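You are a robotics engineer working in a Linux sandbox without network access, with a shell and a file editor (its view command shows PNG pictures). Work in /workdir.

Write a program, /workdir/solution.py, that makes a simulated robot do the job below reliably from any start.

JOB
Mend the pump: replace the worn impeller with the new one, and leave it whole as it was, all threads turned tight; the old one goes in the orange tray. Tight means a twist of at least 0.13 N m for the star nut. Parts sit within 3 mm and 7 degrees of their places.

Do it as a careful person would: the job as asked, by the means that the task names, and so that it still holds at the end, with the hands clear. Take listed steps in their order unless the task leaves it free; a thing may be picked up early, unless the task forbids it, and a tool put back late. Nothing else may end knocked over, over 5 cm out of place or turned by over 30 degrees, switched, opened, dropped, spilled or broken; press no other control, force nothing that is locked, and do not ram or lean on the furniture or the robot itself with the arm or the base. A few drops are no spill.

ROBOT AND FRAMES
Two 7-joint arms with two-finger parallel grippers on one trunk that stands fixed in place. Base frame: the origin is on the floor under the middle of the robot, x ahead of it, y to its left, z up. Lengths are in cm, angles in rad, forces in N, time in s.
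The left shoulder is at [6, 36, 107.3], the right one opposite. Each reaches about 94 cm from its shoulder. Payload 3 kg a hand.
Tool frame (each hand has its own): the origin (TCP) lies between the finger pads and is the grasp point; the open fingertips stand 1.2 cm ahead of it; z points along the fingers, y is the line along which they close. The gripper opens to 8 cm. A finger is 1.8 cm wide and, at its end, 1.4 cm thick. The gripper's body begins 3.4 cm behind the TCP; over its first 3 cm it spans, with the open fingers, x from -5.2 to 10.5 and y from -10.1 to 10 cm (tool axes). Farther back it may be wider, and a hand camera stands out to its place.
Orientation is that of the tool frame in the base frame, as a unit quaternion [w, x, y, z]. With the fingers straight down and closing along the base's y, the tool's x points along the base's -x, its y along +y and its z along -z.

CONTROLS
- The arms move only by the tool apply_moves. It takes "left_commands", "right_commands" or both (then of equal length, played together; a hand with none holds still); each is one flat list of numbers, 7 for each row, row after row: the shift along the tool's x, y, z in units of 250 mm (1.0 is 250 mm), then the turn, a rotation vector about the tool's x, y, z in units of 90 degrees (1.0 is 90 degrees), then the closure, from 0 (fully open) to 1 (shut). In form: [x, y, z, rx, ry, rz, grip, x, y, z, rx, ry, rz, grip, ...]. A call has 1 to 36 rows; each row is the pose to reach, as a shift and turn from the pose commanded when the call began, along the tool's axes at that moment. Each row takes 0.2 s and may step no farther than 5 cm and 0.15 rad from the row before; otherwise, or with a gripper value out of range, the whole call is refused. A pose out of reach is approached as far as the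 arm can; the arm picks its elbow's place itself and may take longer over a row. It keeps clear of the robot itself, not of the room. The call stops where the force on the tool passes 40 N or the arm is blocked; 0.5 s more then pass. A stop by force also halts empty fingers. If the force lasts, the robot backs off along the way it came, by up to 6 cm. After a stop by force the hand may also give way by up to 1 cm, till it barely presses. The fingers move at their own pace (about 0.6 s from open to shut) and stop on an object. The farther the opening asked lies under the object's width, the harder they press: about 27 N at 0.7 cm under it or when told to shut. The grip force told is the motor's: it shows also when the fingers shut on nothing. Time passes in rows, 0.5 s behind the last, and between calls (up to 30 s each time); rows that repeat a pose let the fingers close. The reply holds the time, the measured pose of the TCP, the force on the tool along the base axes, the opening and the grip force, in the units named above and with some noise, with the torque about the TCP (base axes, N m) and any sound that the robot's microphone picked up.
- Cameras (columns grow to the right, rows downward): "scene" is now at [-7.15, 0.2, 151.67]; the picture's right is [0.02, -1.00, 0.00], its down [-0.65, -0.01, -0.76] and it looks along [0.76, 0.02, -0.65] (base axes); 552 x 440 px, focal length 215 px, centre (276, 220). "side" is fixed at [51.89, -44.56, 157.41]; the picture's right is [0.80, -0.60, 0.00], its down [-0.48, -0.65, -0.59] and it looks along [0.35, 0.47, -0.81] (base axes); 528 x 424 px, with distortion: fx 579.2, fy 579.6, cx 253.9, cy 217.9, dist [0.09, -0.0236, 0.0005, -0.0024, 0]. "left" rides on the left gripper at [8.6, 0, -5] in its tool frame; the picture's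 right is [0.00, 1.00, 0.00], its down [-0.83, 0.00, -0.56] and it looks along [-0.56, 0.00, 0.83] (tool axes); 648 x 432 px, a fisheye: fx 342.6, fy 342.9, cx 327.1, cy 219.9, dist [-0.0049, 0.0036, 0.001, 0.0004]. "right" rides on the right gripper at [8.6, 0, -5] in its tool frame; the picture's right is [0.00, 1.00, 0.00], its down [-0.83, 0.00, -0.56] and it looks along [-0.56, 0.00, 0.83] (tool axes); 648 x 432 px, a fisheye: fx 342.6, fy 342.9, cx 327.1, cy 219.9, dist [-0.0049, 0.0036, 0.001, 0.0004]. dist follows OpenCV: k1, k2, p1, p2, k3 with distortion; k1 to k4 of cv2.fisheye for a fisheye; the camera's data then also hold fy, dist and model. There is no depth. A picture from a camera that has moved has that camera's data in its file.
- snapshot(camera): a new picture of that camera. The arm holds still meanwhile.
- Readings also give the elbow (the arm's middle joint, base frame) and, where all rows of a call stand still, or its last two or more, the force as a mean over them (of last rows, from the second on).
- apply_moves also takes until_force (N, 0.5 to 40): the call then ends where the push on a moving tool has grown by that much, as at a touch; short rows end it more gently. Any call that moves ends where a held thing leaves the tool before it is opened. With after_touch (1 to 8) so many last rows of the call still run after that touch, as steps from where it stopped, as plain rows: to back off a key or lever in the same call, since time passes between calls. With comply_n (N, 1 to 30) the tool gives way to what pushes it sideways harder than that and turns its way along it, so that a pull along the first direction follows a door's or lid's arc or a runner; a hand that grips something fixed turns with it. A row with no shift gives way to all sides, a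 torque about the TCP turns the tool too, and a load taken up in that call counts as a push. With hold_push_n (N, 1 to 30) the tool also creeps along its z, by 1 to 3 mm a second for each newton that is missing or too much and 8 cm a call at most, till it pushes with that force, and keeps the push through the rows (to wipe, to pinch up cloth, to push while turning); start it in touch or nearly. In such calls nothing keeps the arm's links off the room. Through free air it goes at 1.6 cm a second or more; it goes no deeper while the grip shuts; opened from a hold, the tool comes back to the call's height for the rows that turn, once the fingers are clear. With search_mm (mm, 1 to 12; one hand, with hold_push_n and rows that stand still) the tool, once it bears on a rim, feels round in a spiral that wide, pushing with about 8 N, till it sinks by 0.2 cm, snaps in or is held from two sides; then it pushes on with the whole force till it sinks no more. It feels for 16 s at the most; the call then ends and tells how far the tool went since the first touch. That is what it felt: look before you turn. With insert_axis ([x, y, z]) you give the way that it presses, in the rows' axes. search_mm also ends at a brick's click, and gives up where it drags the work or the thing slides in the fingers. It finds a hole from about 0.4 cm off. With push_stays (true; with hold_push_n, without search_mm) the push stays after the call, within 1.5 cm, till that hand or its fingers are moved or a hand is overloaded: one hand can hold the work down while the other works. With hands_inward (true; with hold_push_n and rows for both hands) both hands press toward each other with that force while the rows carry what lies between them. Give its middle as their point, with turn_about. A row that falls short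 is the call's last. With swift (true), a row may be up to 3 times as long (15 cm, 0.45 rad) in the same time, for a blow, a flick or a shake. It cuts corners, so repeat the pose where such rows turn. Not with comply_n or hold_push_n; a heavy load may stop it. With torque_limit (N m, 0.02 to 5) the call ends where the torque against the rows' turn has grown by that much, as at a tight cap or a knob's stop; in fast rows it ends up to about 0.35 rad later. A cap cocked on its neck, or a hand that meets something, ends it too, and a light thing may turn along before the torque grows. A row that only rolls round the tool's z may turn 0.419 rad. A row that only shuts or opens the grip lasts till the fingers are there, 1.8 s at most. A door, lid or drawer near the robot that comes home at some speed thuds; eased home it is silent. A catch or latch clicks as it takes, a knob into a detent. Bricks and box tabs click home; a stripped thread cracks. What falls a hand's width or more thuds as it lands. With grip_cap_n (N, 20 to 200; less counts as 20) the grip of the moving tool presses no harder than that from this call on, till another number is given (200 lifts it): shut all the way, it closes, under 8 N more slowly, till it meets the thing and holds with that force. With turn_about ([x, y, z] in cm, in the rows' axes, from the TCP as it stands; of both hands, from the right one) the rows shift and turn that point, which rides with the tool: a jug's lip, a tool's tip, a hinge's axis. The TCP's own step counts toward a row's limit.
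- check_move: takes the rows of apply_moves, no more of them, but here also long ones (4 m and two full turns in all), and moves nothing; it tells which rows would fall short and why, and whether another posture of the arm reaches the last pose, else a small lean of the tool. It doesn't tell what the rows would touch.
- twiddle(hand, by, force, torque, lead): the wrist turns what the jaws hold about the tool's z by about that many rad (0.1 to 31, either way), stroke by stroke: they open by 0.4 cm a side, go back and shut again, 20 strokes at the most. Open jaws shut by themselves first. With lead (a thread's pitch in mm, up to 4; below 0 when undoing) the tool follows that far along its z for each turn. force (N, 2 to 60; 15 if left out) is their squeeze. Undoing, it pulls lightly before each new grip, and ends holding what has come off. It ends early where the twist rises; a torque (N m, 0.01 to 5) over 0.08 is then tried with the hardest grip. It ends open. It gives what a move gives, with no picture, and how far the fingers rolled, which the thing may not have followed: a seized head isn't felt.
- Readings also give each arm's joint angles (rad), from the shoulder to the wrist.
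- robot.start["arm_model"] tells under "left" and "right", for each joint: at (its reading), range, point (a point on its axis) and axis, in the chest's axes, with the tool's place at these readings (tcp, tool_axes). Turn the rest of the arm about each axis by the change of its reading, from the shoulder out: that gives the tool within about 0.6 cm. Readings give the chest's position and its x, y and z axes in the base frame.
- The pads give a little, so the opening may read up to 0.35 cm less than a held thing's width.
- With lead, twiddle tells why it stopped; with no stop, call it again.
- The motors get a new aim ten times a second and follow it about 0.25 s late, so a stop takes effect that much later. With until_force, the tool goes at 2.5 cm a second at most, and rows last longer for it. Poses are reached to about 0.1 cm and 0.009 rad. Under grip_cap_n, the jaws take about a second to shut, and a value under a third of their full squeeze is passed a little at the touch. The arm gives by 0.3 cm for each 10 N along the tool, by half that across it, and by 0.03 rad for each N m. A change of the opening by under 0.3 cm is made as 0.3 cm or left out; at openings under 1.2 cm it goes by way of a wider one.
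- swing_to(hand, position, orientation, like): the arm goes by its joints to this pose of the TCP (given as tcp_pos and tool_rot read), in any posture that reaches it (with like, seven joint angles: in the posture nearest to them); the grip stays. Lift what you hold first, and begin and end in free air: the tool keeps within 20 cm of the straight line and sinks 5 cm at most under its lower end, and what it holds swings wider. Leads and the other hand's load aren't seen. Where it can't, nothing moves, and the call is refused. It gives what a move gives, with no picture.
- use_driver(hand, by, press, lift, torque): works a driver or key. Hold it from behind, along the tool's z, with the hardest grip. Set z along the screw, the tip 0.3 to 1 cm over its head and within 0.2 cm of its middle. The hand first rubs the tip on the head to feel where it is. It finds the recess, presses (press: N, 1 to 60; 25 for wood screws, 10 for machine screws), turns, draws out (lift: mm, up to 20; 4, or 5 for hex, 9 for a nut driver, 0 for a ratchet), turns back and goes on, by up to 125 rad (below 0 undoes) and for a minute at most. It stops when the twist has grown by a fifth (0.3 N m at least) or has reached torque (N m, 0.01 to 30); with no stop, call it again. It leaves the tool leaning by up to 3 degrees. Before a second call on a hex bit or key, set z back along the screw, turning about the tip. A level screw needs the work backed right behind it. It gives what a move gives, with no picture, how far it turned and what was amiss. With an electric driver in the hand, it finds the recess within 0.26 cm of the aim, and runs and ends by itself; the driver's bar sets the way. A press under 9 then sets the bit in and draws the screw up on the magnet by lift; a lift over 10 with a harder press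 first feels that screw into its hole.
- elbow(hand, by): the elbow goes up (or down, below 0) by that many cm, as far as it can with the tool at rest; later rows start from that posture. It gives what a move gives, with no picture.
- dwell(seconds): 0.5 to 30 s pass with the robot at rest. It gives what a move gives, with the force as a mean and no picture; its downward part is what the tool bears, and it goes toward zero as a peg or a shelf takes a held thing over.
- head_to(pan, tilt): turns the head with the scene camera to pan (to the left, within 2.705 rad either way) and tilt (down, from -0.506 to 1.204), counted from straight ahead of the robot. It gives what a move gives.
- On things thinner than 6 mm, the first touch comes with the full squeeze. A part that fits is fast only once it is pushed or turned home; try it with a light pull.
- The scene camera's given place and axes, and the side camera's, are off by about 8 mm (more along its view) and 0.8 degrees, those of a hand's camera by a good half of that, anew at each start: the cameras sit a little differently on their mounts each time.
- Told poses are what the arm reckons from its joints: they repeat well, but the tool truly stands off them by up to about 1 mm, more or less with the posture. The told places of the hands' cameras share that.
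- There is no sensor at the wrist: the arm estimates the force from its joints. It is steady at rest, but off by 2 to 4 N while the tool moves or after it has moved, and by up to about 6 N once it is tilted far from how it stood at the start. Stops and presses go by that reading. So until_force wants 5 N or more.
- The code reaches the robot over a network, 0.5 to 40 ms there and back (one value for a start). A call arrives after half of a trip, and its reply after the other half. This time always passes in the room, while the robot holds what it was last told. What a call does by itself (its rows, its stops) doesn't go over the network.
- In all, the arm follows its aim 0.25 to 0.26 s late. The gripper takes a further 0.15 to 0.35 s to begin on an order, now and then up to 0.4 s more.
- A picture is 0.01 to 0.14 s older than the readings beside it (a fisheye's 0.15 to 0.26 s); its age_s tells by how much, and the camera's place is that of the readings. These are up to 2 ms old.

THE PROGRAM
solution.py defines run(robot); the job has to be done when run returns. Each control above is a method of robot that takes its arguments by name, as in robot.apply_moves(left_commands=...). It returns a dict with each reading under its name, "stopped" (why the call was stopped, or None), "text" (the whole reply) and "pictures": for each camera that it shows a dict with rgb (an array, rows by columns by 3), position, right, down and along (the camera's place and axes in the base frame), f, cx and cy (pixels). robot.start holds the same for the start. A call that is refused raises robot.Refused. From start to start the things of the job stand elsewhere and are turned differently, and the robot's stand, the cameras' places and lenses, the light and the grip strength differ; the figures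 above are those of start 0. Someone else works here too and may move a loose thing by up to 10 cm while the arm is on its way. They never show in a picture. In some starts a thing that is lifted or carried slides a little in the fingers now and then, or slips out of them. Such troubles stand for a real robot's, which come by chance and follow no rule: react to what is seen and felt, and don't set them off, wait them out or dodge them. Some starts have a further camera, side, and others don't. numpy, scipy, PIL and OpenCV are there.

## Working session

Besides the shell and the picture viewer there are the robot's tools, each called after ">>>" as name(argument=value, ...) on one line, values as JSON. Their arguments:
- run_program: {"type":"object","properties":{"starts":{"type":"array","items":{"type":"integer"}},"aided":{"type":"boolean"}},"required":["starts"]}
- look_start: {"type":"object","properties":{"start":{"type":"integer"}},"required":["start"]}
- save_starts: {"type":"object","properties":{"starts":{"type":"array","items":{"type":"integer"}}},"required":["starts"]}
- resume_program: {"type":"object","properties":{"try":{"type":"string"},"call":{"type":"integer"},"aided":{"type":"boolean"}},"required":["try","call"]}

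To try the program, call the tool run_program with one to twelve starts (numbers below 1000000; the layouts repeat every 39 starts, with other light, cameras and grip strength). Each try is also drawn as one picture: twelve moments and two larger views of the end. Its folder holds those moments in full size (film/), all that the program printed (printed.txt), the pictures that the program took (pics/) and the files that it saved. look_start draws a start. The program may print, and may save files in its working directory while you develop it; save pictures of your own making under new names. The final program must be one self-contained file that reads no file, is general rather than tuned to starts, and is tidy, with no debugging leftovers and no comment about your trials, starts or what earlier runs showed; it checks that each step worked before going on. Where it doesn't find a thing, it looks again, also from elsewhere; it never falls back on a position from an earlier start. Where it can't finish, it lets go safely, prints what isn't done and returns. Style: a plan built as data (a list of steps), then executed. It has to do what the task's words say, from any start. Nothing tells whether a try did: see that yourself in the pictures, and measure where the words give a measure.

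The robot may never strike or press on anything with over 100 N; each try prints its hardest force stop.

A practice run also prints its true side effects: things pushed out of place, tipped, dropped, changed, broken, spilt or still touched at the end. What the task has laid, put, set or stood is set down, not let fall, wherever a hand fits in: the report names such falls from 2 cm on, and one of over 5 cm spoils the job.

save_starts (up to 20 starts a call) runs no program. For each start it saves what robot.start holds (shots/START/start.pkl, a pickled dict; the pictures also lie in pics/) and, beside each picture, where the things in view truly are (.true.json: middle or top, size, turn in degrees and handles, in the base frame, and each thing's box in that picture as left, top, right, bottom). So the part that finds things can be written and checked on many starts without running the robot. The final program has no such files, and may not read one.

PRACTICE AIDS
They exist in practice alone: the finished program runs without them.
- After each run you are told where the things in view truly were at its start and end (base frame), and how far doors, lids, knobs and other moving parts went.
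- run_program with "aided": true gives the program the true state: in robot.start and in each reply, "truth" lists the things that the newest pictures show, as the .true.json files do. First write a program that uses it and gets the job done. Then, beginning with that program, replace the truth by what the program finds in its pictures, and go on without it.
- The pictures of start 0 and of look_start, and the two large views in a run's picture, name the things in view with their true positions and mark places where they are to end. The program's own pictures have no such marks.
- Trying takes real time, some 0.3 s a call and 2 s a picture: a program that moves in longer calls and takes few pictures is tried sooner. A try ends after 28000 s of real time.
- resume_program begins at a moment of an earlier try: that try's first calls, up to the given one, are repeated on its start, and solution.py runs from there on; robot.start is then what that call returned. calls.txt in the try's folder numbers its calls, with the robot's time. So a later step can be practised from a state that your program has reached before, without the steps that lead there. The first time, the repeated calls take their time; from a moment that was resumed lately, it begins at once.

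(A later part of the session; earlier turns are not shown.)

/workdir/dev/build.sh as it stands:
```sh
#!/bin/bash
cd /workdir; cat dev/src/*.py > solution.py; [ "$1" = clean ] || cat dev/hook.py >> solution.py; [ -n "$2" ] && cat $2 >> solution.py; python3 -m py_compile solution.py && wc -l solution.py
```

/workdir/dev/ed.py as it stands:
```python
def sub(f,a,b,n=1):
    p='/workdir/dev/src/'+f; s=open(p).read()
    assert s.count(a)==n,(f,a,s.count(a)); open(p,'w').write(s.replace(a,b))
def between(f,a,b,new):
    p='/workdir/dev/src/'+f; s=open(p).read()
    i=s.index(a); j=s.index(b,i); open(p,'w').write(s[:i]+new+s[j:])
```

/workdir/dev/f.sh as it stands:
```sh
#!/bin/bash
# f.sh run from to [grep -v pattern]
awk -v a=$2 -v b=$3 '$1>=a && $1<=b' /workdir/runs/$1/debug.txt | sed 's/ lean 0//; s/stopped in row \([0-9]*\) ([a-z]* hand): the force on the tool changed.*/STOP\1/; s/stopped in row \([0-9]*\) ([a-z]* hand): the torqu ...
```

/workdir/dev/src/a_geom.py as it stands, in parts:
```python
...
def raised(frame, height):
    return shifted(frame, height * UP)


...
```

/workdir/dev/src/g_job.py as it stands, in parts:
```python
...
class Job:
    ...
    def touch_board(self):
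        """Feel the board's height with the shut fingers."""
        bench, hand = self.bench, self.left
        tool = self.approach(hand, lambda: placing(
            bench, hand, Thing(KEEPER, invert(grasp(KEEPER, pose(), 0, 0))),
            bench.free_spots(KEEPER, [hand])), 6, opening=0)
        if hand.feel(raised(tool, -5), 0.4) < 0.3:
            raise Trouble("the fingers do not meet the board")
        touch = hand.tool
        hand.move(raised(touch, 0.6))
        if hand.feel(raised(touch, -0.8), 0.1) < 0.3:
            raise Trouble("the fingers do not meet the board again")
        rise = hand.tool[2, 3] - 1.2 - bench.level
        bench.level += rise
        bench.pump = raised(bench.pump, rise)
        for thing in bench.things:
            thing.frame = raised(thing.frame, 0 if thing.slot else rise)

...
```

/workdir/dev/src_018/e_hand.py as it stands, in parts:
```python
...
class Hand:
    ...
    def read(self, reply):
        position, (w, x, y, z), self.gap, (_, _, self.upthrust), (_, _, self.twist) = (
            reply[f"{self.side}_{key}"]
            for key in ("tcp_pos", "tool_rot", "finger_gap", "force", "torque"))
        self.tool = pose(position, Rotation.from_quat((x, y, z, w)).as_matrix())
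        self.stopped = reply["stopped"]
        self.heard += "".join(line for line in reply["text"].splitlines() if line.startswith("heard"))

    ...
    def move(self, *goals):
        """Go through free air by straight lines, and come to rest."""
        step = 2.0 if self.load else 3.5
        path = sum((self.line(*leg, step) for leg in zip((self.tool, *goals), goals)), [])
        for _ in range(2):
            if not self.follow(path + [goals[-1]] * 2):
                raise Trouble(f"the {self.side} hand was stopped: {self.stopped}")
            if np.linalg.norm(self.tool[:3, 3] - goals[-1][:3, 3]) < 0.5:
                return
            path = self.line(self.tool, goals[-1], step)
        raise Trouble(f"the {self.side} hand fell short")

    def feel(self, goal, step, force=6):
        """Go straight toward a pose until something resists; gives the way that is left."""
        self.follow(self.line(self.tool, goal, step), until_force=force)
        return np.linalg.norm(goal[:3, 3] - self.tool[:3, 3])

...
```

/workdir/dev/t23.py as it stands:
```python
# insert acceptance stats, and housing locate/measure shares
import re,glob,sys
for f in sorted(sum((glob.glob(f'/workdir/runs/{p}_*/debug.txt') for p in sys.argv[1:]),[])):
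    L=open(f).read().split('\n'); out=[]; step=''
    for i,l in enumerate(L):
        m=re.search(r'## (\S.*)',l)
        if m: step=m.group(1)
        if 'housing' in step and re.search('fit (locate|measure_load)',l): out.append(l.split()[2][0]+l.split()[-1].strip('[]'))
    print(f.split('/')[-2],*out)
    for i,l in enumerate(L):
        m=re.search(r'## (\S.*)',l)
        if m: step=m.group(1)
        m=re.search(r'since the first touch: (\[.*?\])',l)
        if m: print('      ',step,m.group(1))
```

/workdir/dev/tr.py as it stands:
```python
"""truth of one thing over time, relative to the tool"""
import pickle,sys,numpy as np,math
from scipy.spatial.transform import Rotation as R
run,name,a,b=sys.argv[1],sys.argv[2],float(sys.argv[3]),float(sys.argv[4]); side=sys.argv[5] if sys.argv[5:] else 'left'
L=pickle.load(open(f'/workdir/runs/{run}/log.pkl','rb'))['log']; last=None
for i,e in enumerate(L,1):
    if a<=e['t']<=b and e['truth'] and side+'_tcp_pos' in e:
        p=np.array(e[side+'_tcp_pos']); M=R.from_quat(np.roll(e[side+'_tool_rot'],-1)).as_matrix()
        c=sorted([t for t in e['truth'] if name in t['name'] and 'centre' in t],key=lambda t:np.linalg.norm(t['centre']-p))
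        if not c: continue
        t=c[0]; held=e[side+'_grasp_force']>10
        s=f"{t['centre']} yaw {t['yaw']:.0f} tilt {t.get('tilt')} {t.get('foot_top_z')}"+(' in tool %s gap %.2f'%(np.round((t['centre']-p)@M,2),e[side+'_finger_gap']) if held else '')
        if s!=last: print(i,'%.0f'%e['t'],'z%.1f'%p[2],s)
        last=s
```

>>> run_program(starts=[121,123,125,126,130,131,132,133,136,137,139,67], aided=true)

```text
start 121: the program ran to its end; ended at 1055 s after 445 calls; force stops 0; side effects: none; picture: runs/019_start121/film.png
truly, at the start (base frame, cm): new impeller middle [68.0, -3.1, 76.1], turned -144.0 degrees; pump housing middle [76.5, 11.0, 82.0], turned -90.0 degrees; impeller keeper middle [77.0, 11.0, 82.4], turned -90.0 degrees; star nut middle [81.2, 11.0, 83.1], turned -90.0 degrees; star nut middle [74.6, 14.4, 83.1], turned -90.0 degrees; star nut middle [74.6, 7.5, 83.1], turned -90.0 degrees; pump scrap top [82.8, -3.3, 75.5], turned 45.0 degrees; orange tray middle [82.8, -3.3, 76.3], turned 45.0 degrees; drain pump motor middle [77.1, 11.0, 79.2], turned -90.0 degrees; pump job board middle [74.5, 11.0, 75.5], turned -90.0 degrees
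truly, at the end (base frame, cm): new impeller middle [77.1, 10.9, 80.7], turned -110.0 degrees; pump housing middle [76.7, 10.9, 82.0], turned -91.0 degrees; impeller keeper middle [77.1, 10.9, 82.4], turned -93.0 degrees; star nut middle [74.7, 14.4, 83.1], turned 27.0 degrees; star nut middle [81.3, 10.9, 83.1], turned -59.0 degrees; star nut middle [74.6, 7.5, 83.1], turned 79.0 degrees; worn impeller middle [82.0, -2.4, 76.5], turned -118.0 degrees; pump scrap top [82.9, -3.4, 75.5], turned 45.0 degrees
end t=1055 real=2479 cpu=81 rss=203

start 123: the program ran to its end; ended at 1095 s after 466 calls; force stops 0; side effects: none; picture: runs/019_start123/film.png
truly, at the start (base frame, cm): new impeller middle [68.1, -1.9, 76.1], turned 69.0 degrees; pump housing middle [76.5, 11.0, 82.0], turned -90.0 degrees; impeller keeper middle [77.0, 11.0, 82.4], turned -90.0 degrees; star nut middle [81.2, 11.0, 83.1], turned -90.0 degrees; star nut middle [74.6, 14.4, 83.1], turned -90.0 degrees; star nut middle [74.6, 7.6, 83.1], turned -90.0 degrees; pump scrap top [82.0, -2.1, 75.5], turned -103.0 degrees; drain pump motor middle [77.1, 11.0, 79.2], turned -90.0 degrees; pump job board middle [74.5, 11.0, 75.5], turned -90.0 degrees
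truly, at the end (base frame, cm): new impeller middle [77.0, 10.9, 80.7], turned 80.0 degrees; pump housing middle [76.6, 10.9, 82.0], turned -91.0 degrees; impeller keeper middle [77.0, 11.0, 82.4], turned -95.0 degrees; star nut middle [81.2, 10.9, 83.1], turned -53.0 degrees; star nut middle [74.6, 14.4, 83.1], turned -97.0 degrees; star nut middle [74.6, 7.5, 83.1], turned 64.0 degrees; worn impeller middle [82.0, -2.1, 76.5], turned -110.0 degrees; pump scrap top [82.0, -2.1, 75.5], turned -103.0 degrees
end t=1095 real=2592 cpu=82 rss=208

start 125: the program ran to its end; ended at 1079 s after 456 calls; force stops 0; side effects: none; picture: runs/019_start125/film.png
truly, at the start (base frame, cm): new impeller middle [69.6, -9.4, 76.1], turned 117.0 degrees; pump housing middle [76.5, 11.0, 82.0], turned -90.0 degrees; impeller keeper middle [77.0, 11.0, 82.4], turned -90.0 degrees; star nut middle [81.2, 11.0, 83.1], turned -90.0 degrees; star nut middle [74.6, 14.4, 83.1], turned -90.0 degrees; star nut middle [74.6, 7.5, 83.1], turned -90.0 degrees; pump scrap top [81.5, -8.5, 75.5], turned -90.0 degrees; orange tray middle [81.5, -8.5, 76.3], turned -90.0 degrees; drain pump motor middle [77.1, 11.0, 79.2], turned -90.0 degrees; pump job board middle [74.5, 11.0, 75.5], turned -90.0 degrees
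truly, at the end (base frame, cm): new impeller middle [77.0, 10.9, 80.7], turned 158.0 degrees; pump housing middle [76.5, 10.9, 82.0], turned -91.0 degrees; impeller keeper middle [77.0, 11.0, 82.4], turned -96.0 degrees; star nut middle [81.2, 10.9, 83.1], turned -61.0 degrees; star nut middle [74.6, 14.4, 83.1], turned -79.0 degrees; star nut middle [74.5, 7.6, 83.1], turned 52.0 degrees; worn impeller middle [80.1, -6.1, 76.5], turned -131.0 degrees; pump scrap top [81.5, -8.5, 75.5], turned -90.0 degrees
862 screw on star nut 3   trouble: the star nut is not as it should be
end t=1079 real=2654 cpu=95 rss=208

start 126: the program ran to its end; ended at 1148 s after 511 calls; force stops 0; side effects: none; picture: runs/019_start126/film.png
truly, at the start (base frame, cm): new impeller middle [70.0, -4.3, 76.1], turned 160.0 degrees; pump housing middle [76.5, 16.0, 82.0], turned -90.0 degrees; impeller keeper middle [77.0, 16.0, 82.4], turned -90.0 degrees; star nut middle [81.2, 16.0, 83.1], turned -90.0 degrees; star nut middle [74.6, 19.4, 83.1], turned -90.0 degrees; star nut middle [74.6, 12.5, 83.1], turned -90.0 degrees; pump scrap top [83.1, 3.6, 75.5], turned -19.0 degrees; drain pump motor middle [77.1, 16.0, 79.2], turned -90.0 degrees; pump job board middle [74.5, 16.0, 75.5], turned -90.0 degrees
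truly, at the end (base frame, cm): new impeller middle [77.1, 16.0, 80.7], turned -164.0 degrees; pump housing middle [76.6, 16.0, 82.0], turned -91.0 degrees; impeller keeper middle [77.1, 16.0, 82.4], turned -84.0 degrees; star nut middle [81.3, 15.9, 83.1], turned -65.0 degrees; star nut middle [74.7, 19.4, 83.1], turned -60.0 degrees; star nut middle [74.6, 12.6, 83.1], turned 60.0 degrees; worn impeller middle [81.1, 4.3, 76.5], turned -121.0 degrees; pump scrap top [83.1, 3.6, 75.5], turned -19.0 degrees
end t=1148 real=2677 cpu=80 rss=197

start 130: the program ran to its end; ended at 1070 s after 455 calls; force stops 1, the hardest at 40 N; side effects: none; picture: runs/019_start130/film.png
truly, at the start (base frame, cm): new impeller middle [63.1, -4.2, 76.1], turned -36.0 degrees; pump housing middle [76.5, 11.0, 82.0], turned -90.0 degrees; impeller keeper middle [77.0, 11.0, 82.4], turned -90.0 degrees; star nut middle [81.2, 11.0, 83.1], turned -90.0 degrees; star nut middle [74.6, 14.4, 83.1], turned -90.0 degrees; star nut middle [74.6, 7.5, 83.1], turned -90.0 degrees; pump scrap top [80.8, -1.5, 75.5], turned -65.0 degrees; orange tray middle [80.8, -1.5, 76.3], turned -65.0 degrees; drain pump motor middle [77.1, 11.0, 79.2], turned -90.0 degrees; pump job board middle [74.5, 11.0, 75.5], turned -90.0 degrees
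truly, at the end (base frame, cm): new impeller middle [77.1, 10.9, 80.7], turned -3.0 degrees; pump housing middle [76.6, 10.9, 82.0], turned -91.0 degrees; impeller keeper middle [77.1, 10.9, 82.4], turned -92.0 degrees; star nut middle [81.3, 10.9, 83.1], turned -69.0 degrees; star nut middle [74.7, 14.4, 83.1], turned -49.0 degrees; star nut middle [74.6, 7.5, 83.1], turned 59.0 degrees; worn impeller middle [79.9, 0.3, 76.5], turned -120.0 degrees; pump scrap top [80.9, -1.6, 75.5], turned -65.0 degrees
564 put on the housing   trouble: the housing is not as it should be
end t=1070 real=2592 cpu=83 rss=192

start 131: the program ran to its end; ended at 1089 s after 461 calls; force stops 0; side effects: none; picture: runs/019_start131/film.png
truly, at the start (base frame, cm): new impeller middle [63.4, 1.3, 76.1], turned 70.0 degrees; pump housing middle [76.5, 6.0, 82.0], turned -90.0 degrees; impeller keeper middle [77.0, 6.0, 82.4], turned -90.0 degrees; star nut middle [81.2, 6.0, 83.1], turned -90.0 degrees; star nut middle [74.6, 9.4, 83.1], turned -90.0 degrees; star nut middle [74.6, 2.5, 83.1], turned -90.0 degrees; pump scrap top [81.5, -13.5, 75.5], turned -90.0 degrees; drain pump motor middle [77.1, 6.0, 79.2], turned -90.0 degrees; orange tray middle [81.5, -13.5, 76.3], turned -90.0 degrees; pump job board middle [74.5, 6.0, 75.5], turned -90.0 degrees
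truly, at the end (base frame, cm): new impeller middle [77.1, 5.9, 80.7], turned 102.0 degrees; pump housing middle [76.6, 6.0, 82.0], turned -91.0 degrees; impeller keeper middle [77.0, 5.9, 82.4], turned -92.0 degrees; star nut middle [74.7, 9.4, 83.1], turned -79.0 degrees; star nut middle [81.2, 5.9, 83.1], turned -84.0 degrees; star nut middle [74.6, 2.5, 83.1], turned -27.0 degrees; worn impeller middle [80.0, -11.1, 76.5], turned 159.0 degrees; pump scrap top [81.5, -13.5, 75.5], turned -90.0 degrees
625 screw on star nut 1   trouble: the star nut has slipped out of the fingers
end t=1089 real=2554 cpu=84 rss=199

start 132: the program ran to its end; ended at 1182 s after 535 calls; force stops 0; side effects: none; picture: runs/019_start132/film.png
truly, at the start (base frame, cm): new impeller middle [66.6, 5.1, 76.1], turned -13.0 degrees; pump housing middle [76.5, 16.0, 82.0], turned -90.0 degrees; star nut middle [81.2, 16.0, 83.1], turned -90.0 degrees; star nut middle [74.6, 19.4, 83.1], turned -90.0 degrees; star nut middle [74.6, 12.5, 83.1], turned -90.0 degrees; pump scrap top [80.6, 1.1, 75.5], turned 97.0 degrees; orange tray middle [80.6, 1.1, 76.3], turned 97.0 degrees
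truly, at the end (base frame, cm): new impeller middle [76.9, 15.9, 80.7], turned 14.0 degrees; pump housing middle [76.5, 15.9, 82.0], turned -91.0 degrees; impeller keeper middle [76.9, 16.0, 82.4], turned -88.0 degrees; star nut middle [81.1, 15.9, 83.1], turned -57.0 degrees; star nut middle [74.6, 19.4, 83.1], turned -45.0 degrees; star nut middle [74.5, 12.5, 83.1], turned 60.0 degrees; worn impeller middle [80.7, 1.1, 76.5], turned -111.0 degrees; pump scrap top [80.6, 1.1, 75.5], turned 97.0 degrees
end t=1182 real=2856 cpu=86 rss=206

start 133: the program ran to its end; ended at 742 s after 334 calls; force stops 0; side effects: pump keeper on the floor; picture: runs/019_start133/film.png
truly, at the start (base frame, cm): new impeller middle [76.4, 3.0, 76.1], turned 86.0 degrees; pump housing middle [76.5, 11.0, 82.0], turned -90.0 degrees; star nut middle [81.2, 11.0, 83.1], turned -90.0 degrees; star nut middle [74.6, 14.4, 83.1], turned -90.0 degrees; star nut middle [74.6, 7.5, 83.1], turned -90.0 degrees; pump scrap top [81.5, -8.5, 75.5], turned -90.0 degrees
truly, at the end (base frame, cm): new impeller middle [77.0, 11.0, 80.7], turned 146.0 degrees; pump housing middle [75.6, 29.2, 77.4], turned -90.0 degrees; star nut middle [82.1, 21.7, 75.8], turned 26.0 degrees; star nut middle [70.1, 21.8, 75.8], turned -11.0 degrees; star nut middle [76.0, 21.7, 75.8], turned 38.0 degrees; worn impeller middle [80.0, -6.2, 76.5], turned -131.0 degrees; pump scrap top [81.5, -8.5, 75.5], turned -90.0 degrees
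549 press on the keeper   trouble: the keeper has slipped out of the fingers
586 press on the keeper   trouble: the keeper is not to be seen
623 press on the keeper   trouble: the keeper is not to be seen
660 press on the keeper   trouble: the keeper is not to be seen
697 press on the keeper   trouble: the keeper is not to be seen
734 press on the keeper   trouble: the keeper is not to be seen
734 press on the keeper Not done: press on the keeper; put on the housing; screw on star nut 1; screw on star nut 2; screw on star nut 3; tighten star nut 1; tighten star nut 2; tighten star nut 3; check the work
end t=742 real=1701 cpu=55 rss=196

start 136: the program ran to its end; ended at 1079 s after 463 calls; force stops 0; side effects: none; picture: runs/019_start136/film.png
truly, at the start (base frame, cm): new impeller middle [67.5, -8.1, 76.1], turned -4.0 degrees; pump housing middle [76.5, 11.0, 82.0], turned -90.0 degrees; impeller keeper middle [77.0, 11.0, 82.4], turned -90.0 degrees; star nut middle [81.2, 11.0, 83.1], turned -90.0 degrees; star nut middle [74.6, 14.4, 83.1], turned -90.0 degrees; star nut middle [74.6, 7.5, 83.1], turned -90.0 degrees; pump scrap top [80.6, -1.5, 75.5], turned 177.0 degrees; orange tray middle [80.6, -1.5, 76.3], turned 177.0 degrees; drain pump motor middle [77.1, 11.0, 79.2], turned -90.0 degrees; pump job board middle [74.5, 11.0, 75.5], turned -90.0 degrees
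truly, at the end (base frame, cm): new impeller middle [77.0, 11.0, 80.7], turned 27.0 degrees; pump housing middle [76.6, 11.0, 82.0], turned -91.0 degrees; impeller keeper middle [77.0, 11.0, 82.4], turned -95.0 degrees; star nut middle [81.2, 10.9, 83.1], turned -39.0 degrees; star nut middle [74.6, 14.5, 83.1], turned -60.0 degrees; star nut middle [74.5, 7.6, 83.1], turned 57.0 degrees; worn impeller middle [78.2, -1.2, 76.5], turned -110.0 degrees; pump scrap top [80.6, -1.5, 75.5], turned 177.0 degrees
end t=1079 real=2670 cpu=83 rss=204

start 137: the program ran to its end; ended at 1166 s after 525 calls; force stops 0; side effects: none; picture: runs/019_start137/film.png
truly, at the start (base frame, cm): new impeller middle [69.6, -8.5, 76.1], turned -20.0 degrees; pump housing middle [76.5, 11.0, 82.0], turned -90.0 degrees; star nut middle [81.2, 11.0, 83.1], turned -90.0 degrees; star nut middle [74.6, 14.4, 83.1], turned -90.0 degrees; star nut middle [74.6, 7.6, 83.1], turned -90.0 degrees; pump scrap top [82.1, -4.8, 75.5], turned -112.0 degrees; drain pump motor middle [77.1, 11.0, 79.2], turned -90.0 degrees; pump job board middle [74.5, 11.0, 75.5], turned -90.0 degrees
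truly, at the end (base frame, cm): new impeller middle [77.0, 10.9, 80.7], turned 14.0 degrees; pump housing middle [76.5, 10.9, 82.0], turned -91.0 degrees; impeller keeper middle [77.0, 10.9, 82.4], turned -95.0 degrees; star nut middle [74.6, 14.4, 83.1], turned 26.0 degrees; star nut middle [81.2, 10.9, 83.1], turned -58.0 degrees; star nut middle [74.5, 7.5, 83.1], turned -68.0 degrees; worn impeller middle [81.1, -4.4, 76.5], turned -118.0 degrees; pump scrap top [82.1, -4.8, 75.5], turned -112.0 degrees
568 put on the housing   trouble: the housing is not as it should be
end t=1166 real=2712 cpu=85 rss=204

start 139: the program ran to its end; ended at 1098 s after 469 calls; force stops 0; side effects: none; picture: runs/019_start139/film.png
truly, at the start (base frame, cm): new impeller middle [71.9, -9.1, 76.1], turned -112.0 degrees; pump housing middle [76.5, 6.0, 82.0], turned -90.0 degrees; star nut middle [81.2, 6.0, 83.1], turned -90.0 degrees; star nut middle [74.6, 9.4, 83.1], turned -90.0 degrees; star nut middle [74.6, 2.5, 83.1], turned -90.0 degrees; pump scrap top [83.4, -6.5, 75.5], turned 75.0 degrees; drain pump motor middle [77.1, 6.0, 79.2], turned -90.0 degrees; pump job board middle [74.5, 6.0, 75.5], turned -90.0 degrees
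truly, at the end (base frame, cm): new impeller middle [77.0, 5.9, 80.7], turned -91.0 degrees; pump housing middle [76.5, 5.9, 82.0], turned -91.0 degrees; impeller keeper middle [77.0, 5.9, 82.4], turned -93.0 degrees; star nut middle [74.6, 9.4, 83.1], turned -52.0 degrees; star nut middle [81.2, 5.9, 83.1], turned -33.0 degrees; star nut middle [74.5, 2.5, 83.1], turned 59.0 degrees; worn impeller middle [82.2, -6.3, 76.5], turned -52.0 degrees; pump scrap top [83.4, -6.5, 75.5], turned 75.0 degrees
end t=1098 real=2591 cpu=83 rss=203

start 67: the program ran to its end; ended at 1113 s after 452 calls; force stops 0; side effects: none; picture: runs/019_start67/film.png
truly, at the start (base frame, cm): new impeller middle [71.9, 13.1, 76.1], turned -99.0 degrees; pump housing middle [76.5, 1.0, 82.0], turned -90.0 degrees; star nut middle [81.2, 1.0, 83.1], turned -90.0 degrees; star nut middle [74.6, 4.4, 83.1], turned -90.0 degrees; star nut middle [74.6, -2.4, 83.1], turned -90.0 degrees; pump scrap top [80.8, -15.3, 75.5], turned -108.0 degrees; orange tray middle [80.8, -15.3, 76.3], turned -108.0 degrees; drain pump motor middle [77.1, 1.0, 79.2], turned -90.0 degrees; pump job board middle [74.5, 1.0, 75.5], turned -90.0 degrees
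truly, at the end (base frame, cm): new impeller middle [77.0, 0.9, 80.7], turned -80.0 degrees; pump housing middle [76.5, 0.9, 82.0], turned -91.0 degrees; impeller keeper middle [77.0, 0.9, 82.4], turned -91.0 degrees; star nut middle [81.2, 0.9, 83.1], turned 113.0 degrees; star nut middle [74.6, 4.4, 83.1], turned -161.0 degrees; star nut middle [74.5, -2.5, 83.1], turned -84.0 degrees; worn impeller middle [79.1, -14.6, 76.5], turned 170.0 degrees; pump scrap top [80.8, -15.4, 75.5], turned -108.0 degrees
end t=1113 real=2707 cpu=87 rss=205
```

```bash
cd /workdir; dev/f.sh 019_start133 520 556 'xxx' 220; python3 dev/tr.py 019_start133 keeper 520 600; echo; grep -n "force on the tool passed\|40 N\|passed" runs/019_start130/debug.txt | cut -c1-300; python3 dev/t18.py 019 | cut -c1-220
```

```text
  520.3   216 l n3 [76.48, 2.99, 77.67] yaw -60 gap 2.5 F [-0.7, 1.4, -0.1]  
  521.4   217 l n1 [76.39, 2.99, 77.71] yaw -60 gap 1.56 F [0.5, 0.6, 1.0]  
  522.5   218 l n3 [76.43, 3.01, 79.17] yaw -60 gap 1.56 F [0.9, 1.2, 0.5]  
  526.7   219 l n17 [77.08, 10.99, 85.82] yaw -0 gap 1.56 F [0.0, 0.3, 1.1]  
  526.7 pic 220
  526.7     fit measure_load [-0.048, 0.075, -0.025, -0.001, 0.001, -0.0] [0.91]
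  526.7     things oran(82,-9) hous(76,29) keep(66,19) star(70,22) star(76,22) star(82,22)
  526.7     fit refit_pump [-0.01, -0.028, -0.0, 0.0] [0.77]
  528.4   221 l n3 [77.05, 10.89, 85.84] yaw 0 gap 1.56 F [0.3, 2.2, -0.2]  
  533.0   222 l n20 [77.03, 10.91, 82.29] yaw -0 gap 1.56 F [0.0, 0.2, 1.4] UF6 STOP20
  534.1   223 l n1 [77.03, 10.91, 82.29] yaw -0 gap 2.57 F [0.0, 0.1, 1.5]  
  535.4   224 l n4 [77.03, 10.9, 86.28] yaw -0 gap 2.57 F [-0.3, 0.7, 0.1]  
  535.4 pic 225
  535.4     things oran(82,-9) hous(76,29) worn(81,-7) keep(66,19) star(70,22) star(76,22) star(82,22)
  535.4     fit refit_pump [0.014, 0.038, -0.0, -0.0] [0.76]
  535.4     fit in_its_slot [-0.007, -0.01, -0.002, -0.0] [0.83]
  535.4 ## press on the keeper
  538.5   226 l n8 [65.51, 18.78, 80.8] yaw -10 gap 2.15 F [-0.1, -0.5, 0.9]  
  539.2   227 l n1 [65.51, 18.77, 80.8] yaw -10 gap 2.15 F [-0.1, -0.5, 1.1]  
  539.2 pic 228
  539.2     fit locate [-0.007, 0.002, -0.0, 0.0] [0.99]
  540.9   229 l n3 [65.59, 18.77, 80.68] yaw -10 gap 2.15 F [0.0, -0.1, 0.3]  
  543.0   230 l n8 [65.59, 18.76, 76.75] yaw -10 gap 2.15 F [0.4, 0.8, 0.6] UF8 
  544.1   231 l n3 [65.68, 18.85, 76.74] yaw -10 gap 2.15 F [0.4, 0.2, 1.8]  
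  545.2   232 l n1 [65.67, 18.84, 76.75] yaw -10 gap 1.29 F [0.0, 0.7, 1.0]  
  546.4   233 l n3 [65.64, 18.86, 78.23] yaw -10 gap 1.29 F [-0.1, 1.3, 0.9]  
  548.8   234 l n14 [72.4, 14.18, 86.17] yaw -16 gap 0.0 F [-0.5, 1.2, -0.2]  stopped in row 9 (left hand): the held thing left the tool; the commanded pose is now the measured one
  548.8 ##   trouble: the keeper has slipped out of the fingers
  551.1   235 l n9 [73.21, 10.89, 106.02] yaw -0 gap 8.0 F [0.4, 1.6, -1.3]   heard: thud
  551.9   236 l n1 [73.21, 10.89, 106.01] yaw -0 gap 8.0 F [0.5, 1.7, -1.2]  
  551.9 pic 237
  551.9     things oran(82,-9) hous(76,29) worn(81,-7) star(70,22) star(76,22) star(82,22)
  554.8   238 l n10 [78.38, 8.89, 89.03] yaw 31 gap 8.0 F [-0.9, 2.2, 1.2]  
  554.8 pic 239
221 528 z85.8 [65.6, 18.8, 75.8] yaw -91 tilt 0 [75.1, 76.5] in tool [11.44  7.98  9.99] gap 1.56
222 533 z82.3 [65.6, 18.8, 75.8] yaw -91 tilt 0 [75.1, 76.5] in tool [11.46  7.93  6.4 ] gap 1.56
223 534 z82.3 [65.6, 18.8, 75.8] yaw -91 tilt 0 [75.1, 76.5]
232 545 z76.8 [65.7, 18.9, 75.8] yaw -83 tilt 3 [75.1, 76.6] in tool [-0.02  0.07  0.95] gap 1.29
233 546 z78.2 [65.7, 18.9, 77.3] yaw -83 tilt 3 [76.6, 78.0] in tool [-0.05  0.06  0.93] gap 1.29
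234 549 z86.2 [55.4, 20.5, 75.1] yaw -83 tilt 140 [73.9, 76.2] in tool [18.06  1.48 11.09] gap 0.00
235 551 z106.0 [70.1, 22.5, 0.7] yaw -109 tilt 0 [0.0, 1.4]

13:   15.6   8 l n20 [75.5, 22.06, 76.37] yaw -50 lean 0 gap 0.99 F [0.5, -0.3, 1.2] {'until_force': 6} stopped in row 18 (left hand): the force on the tool passed its limit at 40 N (the readings are from after the stop); the commanded pose is now the measured one
019_start125 861 screw on star nut 3 move star nut [69.5, 22.1, 75.8] 0.0 -> [63.0, 19.7, 75.8] -4.0 tilt 0 tcp 
019_start130 563 put on the housing move pump housing [74.9, 29.6, 77.4] -90.0 -> [71.4, 38.5, 77.4] -82.0 tilt 0 tcp 
019_start131 625 screw on star nut 1 SLIP star nut [76.2, 16.7, 77.4] 31.0 -> [76.3, 16.7, 75.8] 71.0 tilt 0 tcp [76.17, 16.44, 86.98]
019_start133 549 press on the keeper SLIP impeller keeper [65.7, 18.9, 77.3] -83.0 -> [55.4, 20.5, 75.1] -83.0 tilt 140 tcp [72.4, 14.18, 86.17]
019_start133 551 press on the keeper move impeller keeper [55.4, 20.5, 75.1] -83.0 -> [70.1, 22.5, 0.7] -109.0 tilt 0 tcp 
019_start137 567 put on the housing move pump housing [76.2, 28.8, 77.4] -90.0 -> [76.4, 37.0, 77.4] -92.0 tilt 0 tcp 
```

```bash
cd /workdir && dev/f.sh 019_start130 0 22 'xxx' 220; dev/f.sh 019_start131 0 22 'xxx' 220; grep -h -A3 "feel the board" runs/01[89]_*/debug.txt | head -0; for r in runs/01[89]_*; do grep -m1 "until_force': 6" $r/debug.txt | cut -c1-200; done
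```

```text
    0.0 ## find the job board
    2.7   1 r n10 [44.93, -37.99, 105.21] yaw -0 gap 7.99 F [0.6, -0.2, 1.4]  
    2.7 ## find the pump
    5.2   2 l n10 [72.44, 11.08, 105.96] yaw -0 gap 7.99 F [-1.0, 0.7, 0.0]  
    5.2 pic 3
    5.2     fit find_pump [0.104, 0.022, -0.001, 0.001] [0.8]
    5.2     things oran(82,-1) new (64,-4)
    5.2 ## feel the board's height
    9.2   4 l n11 [75.46, 22.12, 82.66] yaw -50 gap 0.0 F [0.4, -1.3, 0.1]  
    9.9   5 l n1 [75.46, 22.12, 82.65] yaw -50 gap 0.0 F [0.4, -1.3, 0.2]  
    9.9 pic 6
   11.6   7 l n3 [75.43, 22.04, 82.46] yaw -50 gap 0.0 F [0.4, -0.8, -0.1]  
   15.6   8 l n20 [75.5, 22.06, 76.37] yaw -50 gap 0.99 F [0.5, -0.3, 1.2] UF6 stopped in row 18 (left hand): the force on the tool passed its limit at 40 N (the readings are from after the stop); the commanded pose is n
   16.7   9 l n3 [75.45, 22.08, 76.98] yaw -50 gap 0.0 F [0.1, -0.4, -0.1]  
   19.4   10 l n15 [75.49, 22.03, 76.36] yaw -50 gap 0.0 F [0.0, -0.9, 0.8] UF6 STOP11
   19.4 ## find the loose things
   20.8   11 l n4 [75.51, 22.07, 82.15] yaw -50 gap 0.0 F [1.1, -1.1, -0.4]  
    0.0 ## find the job board
    2.5   1 r n9 [44.98, -37.98, 105.25] yaw -0 gap 7.99 F [-0.5, 1.4, 0.5]  
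    2.5 ## find the pump
    4.8   2 l n9 [72.18, 5.86, 106.03] yaw -0 gap 7.99 F [0.4, 0.7, 1.0]  
    4.8 pic 3
    4.8     fit find_pump [0.165, -0.002, 0.0, 0.005] [0.81]
    4.8     things oran(82,-14) new (64,1)
    4.8 ## feel the board's height
    9.3   4 l n12 [76.28, 16.62, 82.54] yaw -60 gap 0.0 F [0.3, 0.8, 0.7]  
   10.0   5 l n1 [76.29, 16.62, 82.56] yaw -60 gap 0.0 F [0.4, 0.8, 0.6]  
   10.0 pic 6
   11.5   7 l n3 [76.3, 16.62, 82.55] yaw -60 gap 0.0 F [0.3, 0.6, 0.3]  
   15.7   8 l n20 [76.25, 16.62, 76.27] yaw -60 gap 0.0 F [-0.1, 0.6, 1.9] UF6 STOP18
   16.8   9 l n3 [76.2, 16.61, 76.89] yaw -60 gap 0.0 F [0.3, 0.8, -1.3]  
   19.0   10 l n15 [76.26, 16.62, 76.28] yaw -60 gap 0.0 F [-0.7, 0.2, 1.5] UF6 STOP9
   19.0 ## find the loose things
   20.4   11 l n4 [76.22, 16.6, 82.08] yaw -60 gap 0.0 F [0.6, 1.5, 0.6]  
   17.4   8 l n20 [75.85, 21.39, 76.3] yaw -60 lean 0 gap 0.0 F [-0.8, 0.9, 2.6] {'until_force': 6} stopped in row 18 (left hand): the force on the tool changed by as much as was asked; the commanded 
   18.1   8 l n20 [80.11, 21.39, 76.33] yaw -50 lean 0 gap 0.0 F [1.9, 1.9, 1.6] {'until_force': 6} stopped in row 18 (left hand): the force on the tool changed by as much as was asked; the commanded 
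   17.0   8 l n20 [77.07, 20.59, 76.35] yaw -70 lean 0 gap 0.0 F [-0.3, -0.8, 0.5] {'until_force': 6} stopped in row 18 (left hand): the force on the tool changed by as much as was asked; the commande
   16.6   8 l n20 [78.62, 17.96, 76.28] yaw -70 lean 0 gap 0.0 F [-0.1, 0.5, 1.7] {'until_force': 6} stopped in row 18 (left hand): the force on the tool changed by as much as was asked; the commanded
   17.5   8 l n20 [82.62, 20.99, 76.27] yaw -80 lean 0 gap 0.0 F [0.6, 0.4, -0.1] {'until_force': 6} stopped in row 18 (left hand): the force on the tool changed by as much as was asked; the commanded
   17.7   8 l n20 [80.29, 21.44, 76.3] yaw -50 lean 0 gap 0.0 F [-1.3, 0.4, 1.4] {'until_force': 6} stopped in row 18 (left hand): the force on the tool changed by as much as was asked; the commanded 
   16.2   8 l n20 [75.13, 12.43, 76.31] yaw -50 lean 0 gap 0.0 F [0.4, -1.3, 1.0] {'until_force': 6} stopped in row 18 (left hand): the force on the tool changed by as much as was asked; the commanded
   17.6   8 l n20 [76.16, 10.99, 76.36] yaw -70 lean 0 gap 0.0 F [0.5, -1.2, 1.2] {'until_force': 6} stopped in row 18 (left hand): the force on the tool changed by as much as was asked; the commanded
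   18.1   8 l n20 [79.56, 27.4, 76.34] yaw -50 lean 0 gap 0.0 F [-0.3, 0.9, -0.9] {'until_force': 6} stopped in row 18 (left hand): the force on the tool changed by as much as was asked; the commanded
   16.8   8 l n20 [77.67, 11.32, 76.33] yaw -70 lean 0 gap 0.0 F [-1.0, 2.2, 1.5] {'until_force': 6} stopped in row 18 (left hand): the force on the tool changed by as much as was asked; the commanded
   15.5   8 l n20 [75.29, 22.03, 76.33] yaw -50 lean 0 gap 0.0 F [0.9, 0.6, 1.7] {'until_force': 6} stopped in row 18 (left hand): the force on the tool changed by as much as was asked; the commanded 
   16.1   8 l n20 [75.68, 21.2, 76.39] yaw -60 lean 0 gap 0.0 F [-0.5, 1.3, 3.7] {'until_force': 6} stopped in row 17 (left hand): the force on the tool changed by as much as was asked; the commanded 
   16.5   8 l n20 [75.38, 22.01, 76.35] yaw -60 lean 0 gap 0.0 F [-0.2, -1.2, 1.8] {'until_force': 6} stopped in row 18 (left hand): the force on the tool changed by as much as was asked; the commande
   15.3   8 l n20 [74.53, 26.56, 76.32] yaw -50 lean 0 gap 0.0 F [-0.6, -1.2, 1.6] {'until_force': 6} stopped in row 18 (left hand): the force on the tool changed by as much as was asked; the commande
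   15.6   8 l n20 [75.5, 22.06, 76.37] yaw -50 lean 0 gap 0.99 F [0.5, -0.3, 1.2] {'until_force': 6} stopped in row 18 (left hand): the force on the tool passed its limit at 40 N (the readings are fro
   15.7   8 l n20 [76.25, 16.62, 76.27] yaw -60 lean 0 gap 0.0 F [-0.1, 0.6, 1.9] {'until_force': 6} stopped in row 18 (left hand): the force on the tool changed by as much as was asked; the commanded
   16.6   8 l n20 [75.52, 27.48, 76.35] yaw -60 lean 0 gap 0.0 F [-0.2, -0.4, 0.6] {'until_force': 6} stopped in row 18 (left hand): the force on the tool changed by as much as was asked; the commande
   16.0   8 l n20 [77.61, 21.69, 76.38] yaw -60 lean 0 gap 0.0 F [0.5, 0.0, 1.9] {'until_force': 6} stopped in row 18 (left hand): the force on the tool changed by as much as was asked; the commanded 
   15.9   8 l n20 [75.51, 21.6, 76.36] yaw -60 lean 0 gap 0.0 F [-0.7, -0.9, 1.6] {'until_force': 6} stopped in row 17 (left hand): the force on the tool changed by as much as was asked; the commanded
   16.0   8 l n20 [75.22, 22.72, 76.26] yaw -50 lean 0 gap 0.0 F [0.4, 1.3, 0.6] {'until_force': 6} stopped in row 18 (left hand): the force on the tool changed by as much as was asked; the commanded 
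   15.3   8 l n20 [75.0, 17.08, 76.33] yaw -50 lean 0 gap 0.0 F [-1.3, -0.1, 0.3] {'until_force': 6} stopped in row 18 (left hand): the force on the tool changed by as much as was asked; the commanded
   17.7   8 l n20 [77.59, 11.22, 76.33] yaw -70 lean 0 gap 0.0 F [-1.0, 0.9, 1.3] {'until_force': 6} stopped in row 18 (left hand): the force on the tool changed by as much as was asked; the commanded
```

```bash
cd /workdir && python3 - <<'E'
exec(open('dev/ed.py').read())
sub('e_hand.py','step = 2.0 if self.load else 3.5','step = 1.0 if self.load else 3.5')
sub('g_job.py','if hand.feel(raised(tool, -5), 0.4) < 0.3:','if hand.feel(raised(tool, -5), 0.2) < 0.3:')
E
python3 dev/t16.py $(cd runs; ls -d 019_*) | cut -c1-200; for r in runs/019_*; do echo $r $(grep -h "bears a twist" $r/debug.txt | awk '{print $8}' | tr '\n' ' ') $(grep -o "gap 1.[89].* F" $r/debug.txt | wc -l); done; python3 dev/t23.py 019
```

```text
star nut 69 true mean [0.01 0.01 0.  ] sd [0.07 0.06 0.07] | fit x err sd 0.093  alt x err sd 0.069 z err sd 0.052
[[  0.19   0.08   0.04  -0.03  -0.     0.73   0.    -0.03   0.71  -0.06   0.    23.   162.8    0.  ]
 [ -0.05   0.24  -0.03  -0.22  -0.02   0.8   -0.05  -0.12   0.79 -11.08   0.    23.   889.1    1.  ]
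 [  0.15  -0.04   0.26   0.3    0.02   0.45   0.06   0.21   0.71   0.41   0.    39.   164.4    0.  ]]
keeper 23 true mean [-0.01  0.02 -0.03] sd [0.06 0.06 0.08] | fit x err sd 0.108  alt x err sd 0.069 z err sd 0.049
[[ -0.07   0.2   -0.03  -0.13  -0.01   0.69  -0.    -0.11   0.97  -0.04   2.    23.   544.9    1.  ]
 [  0.02  -0.11  -0.12  -0.2   -0.01   0.5   -0.05  -0.15   0.8    0.25   2.    30.   549.2    1.  ]
 [ -0.03   0.01   0.21   0.23   0.01   0.65   0.06   0.17   0.93   0.15   0.    36.   472.8    0.  ]]
worn impeller 12 true mean [0.05 0.04 0.02] sd [0.06 0.06 0.03] | fit x err sd 0.043  alt x err sd 0.043 z err sd 0.039
[[  0.02   0.21   0.06  -0.02   0.01   0.84  -0.03   0.02   0.84 -21.61  11.    23.   496.4    1.  ]]
new impeller 12 true mean [-0.03  0.01 -0.01] sd [0.06 0.06 0.05] | fit x err sd 0.052  alt x err sd 0.049 z err sd 0.050
[]
runs/019_start121 0.23 0.27 0.25 0.25 0.37 0.21 35
runs/019_start123 0.29 0.15 0.23 0.24 0.21 0.21 42
runs/019_start125 0.36 0.23 0.14 0.29 0.37 0.30 47
runs/019_start126 0.25 0.22 0.15 0.31 0.24 0.24 52
runs/019_start130 0.32 0.22 0.28 0.28 0.25 0.26 57
runs/019_start131 0.20 0.55 0.23 0.35 0.47 0.21 25
runs/019_start132 0.43 0.26 0.38 0.46 0.45 0.41 100
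runs/019_start133 24
runs/019_start136 0.27 0.27 0.29 0.25 0.33 0.34 54
runs/019_start137 0.17 0.28 0.28 0.28 0.32 0.35 44
runs/019_start139 0.21 0.19 0.20 0.19 0.24 0.28 41
runs/019_start67 0.28 0.26 0.28 0.26 0.47 0.28 55
019_start121 m0.79 l0.83 l0.84 m0.85
       press on the keeper [-0.08, -0.01, 0.12]
019_start123 m0.87 l0.86 l0.9 m0.85
       press on the keeper [-0.17, 0.06, -0.32]
019_start125 m0.82 l0.84 l0.86 m0.86
       press on the keeper [0.14, 0.02, -0.28]
019_start126 m0.83 l0.84 l0.82 m0.82
       press on the keeper [0.25, -0.02, -0.39]
019_start130 m0.78 l0.84 l0.64 l0.63 l0.59 l0.93 l0.86 m0.85
019_start131 m0.88 l0.84 l0.84 m0.85
       press on the keeper [0.04, -0.04, -0.3]
019_start132 m0.86 l0.84 l0.85 m0.83
       press on the keeper [-0.11, 0.1, -0.33]
019_start133 m0.84 l0.86
019_start136 m0.84 l0.82 l0.86 m0.85
       press on the keeper [-0.14, 0.02, -0.35]
       screw on star nut 1 [-0.25, -0.03, -0.27]
019_start137 m0.85 l0.86 l0.96 l0.87 m0.87
019_start139 m0.87 l0.85 l0.87 m0.89
       press on the keeper [-0.08, 0.06, -0.31]
019_start67 m0.83 l0.84 l0.85 m0.85
```

```bash
cd /workdir && dev/build.sh
```

```text
1531 solution.py
```

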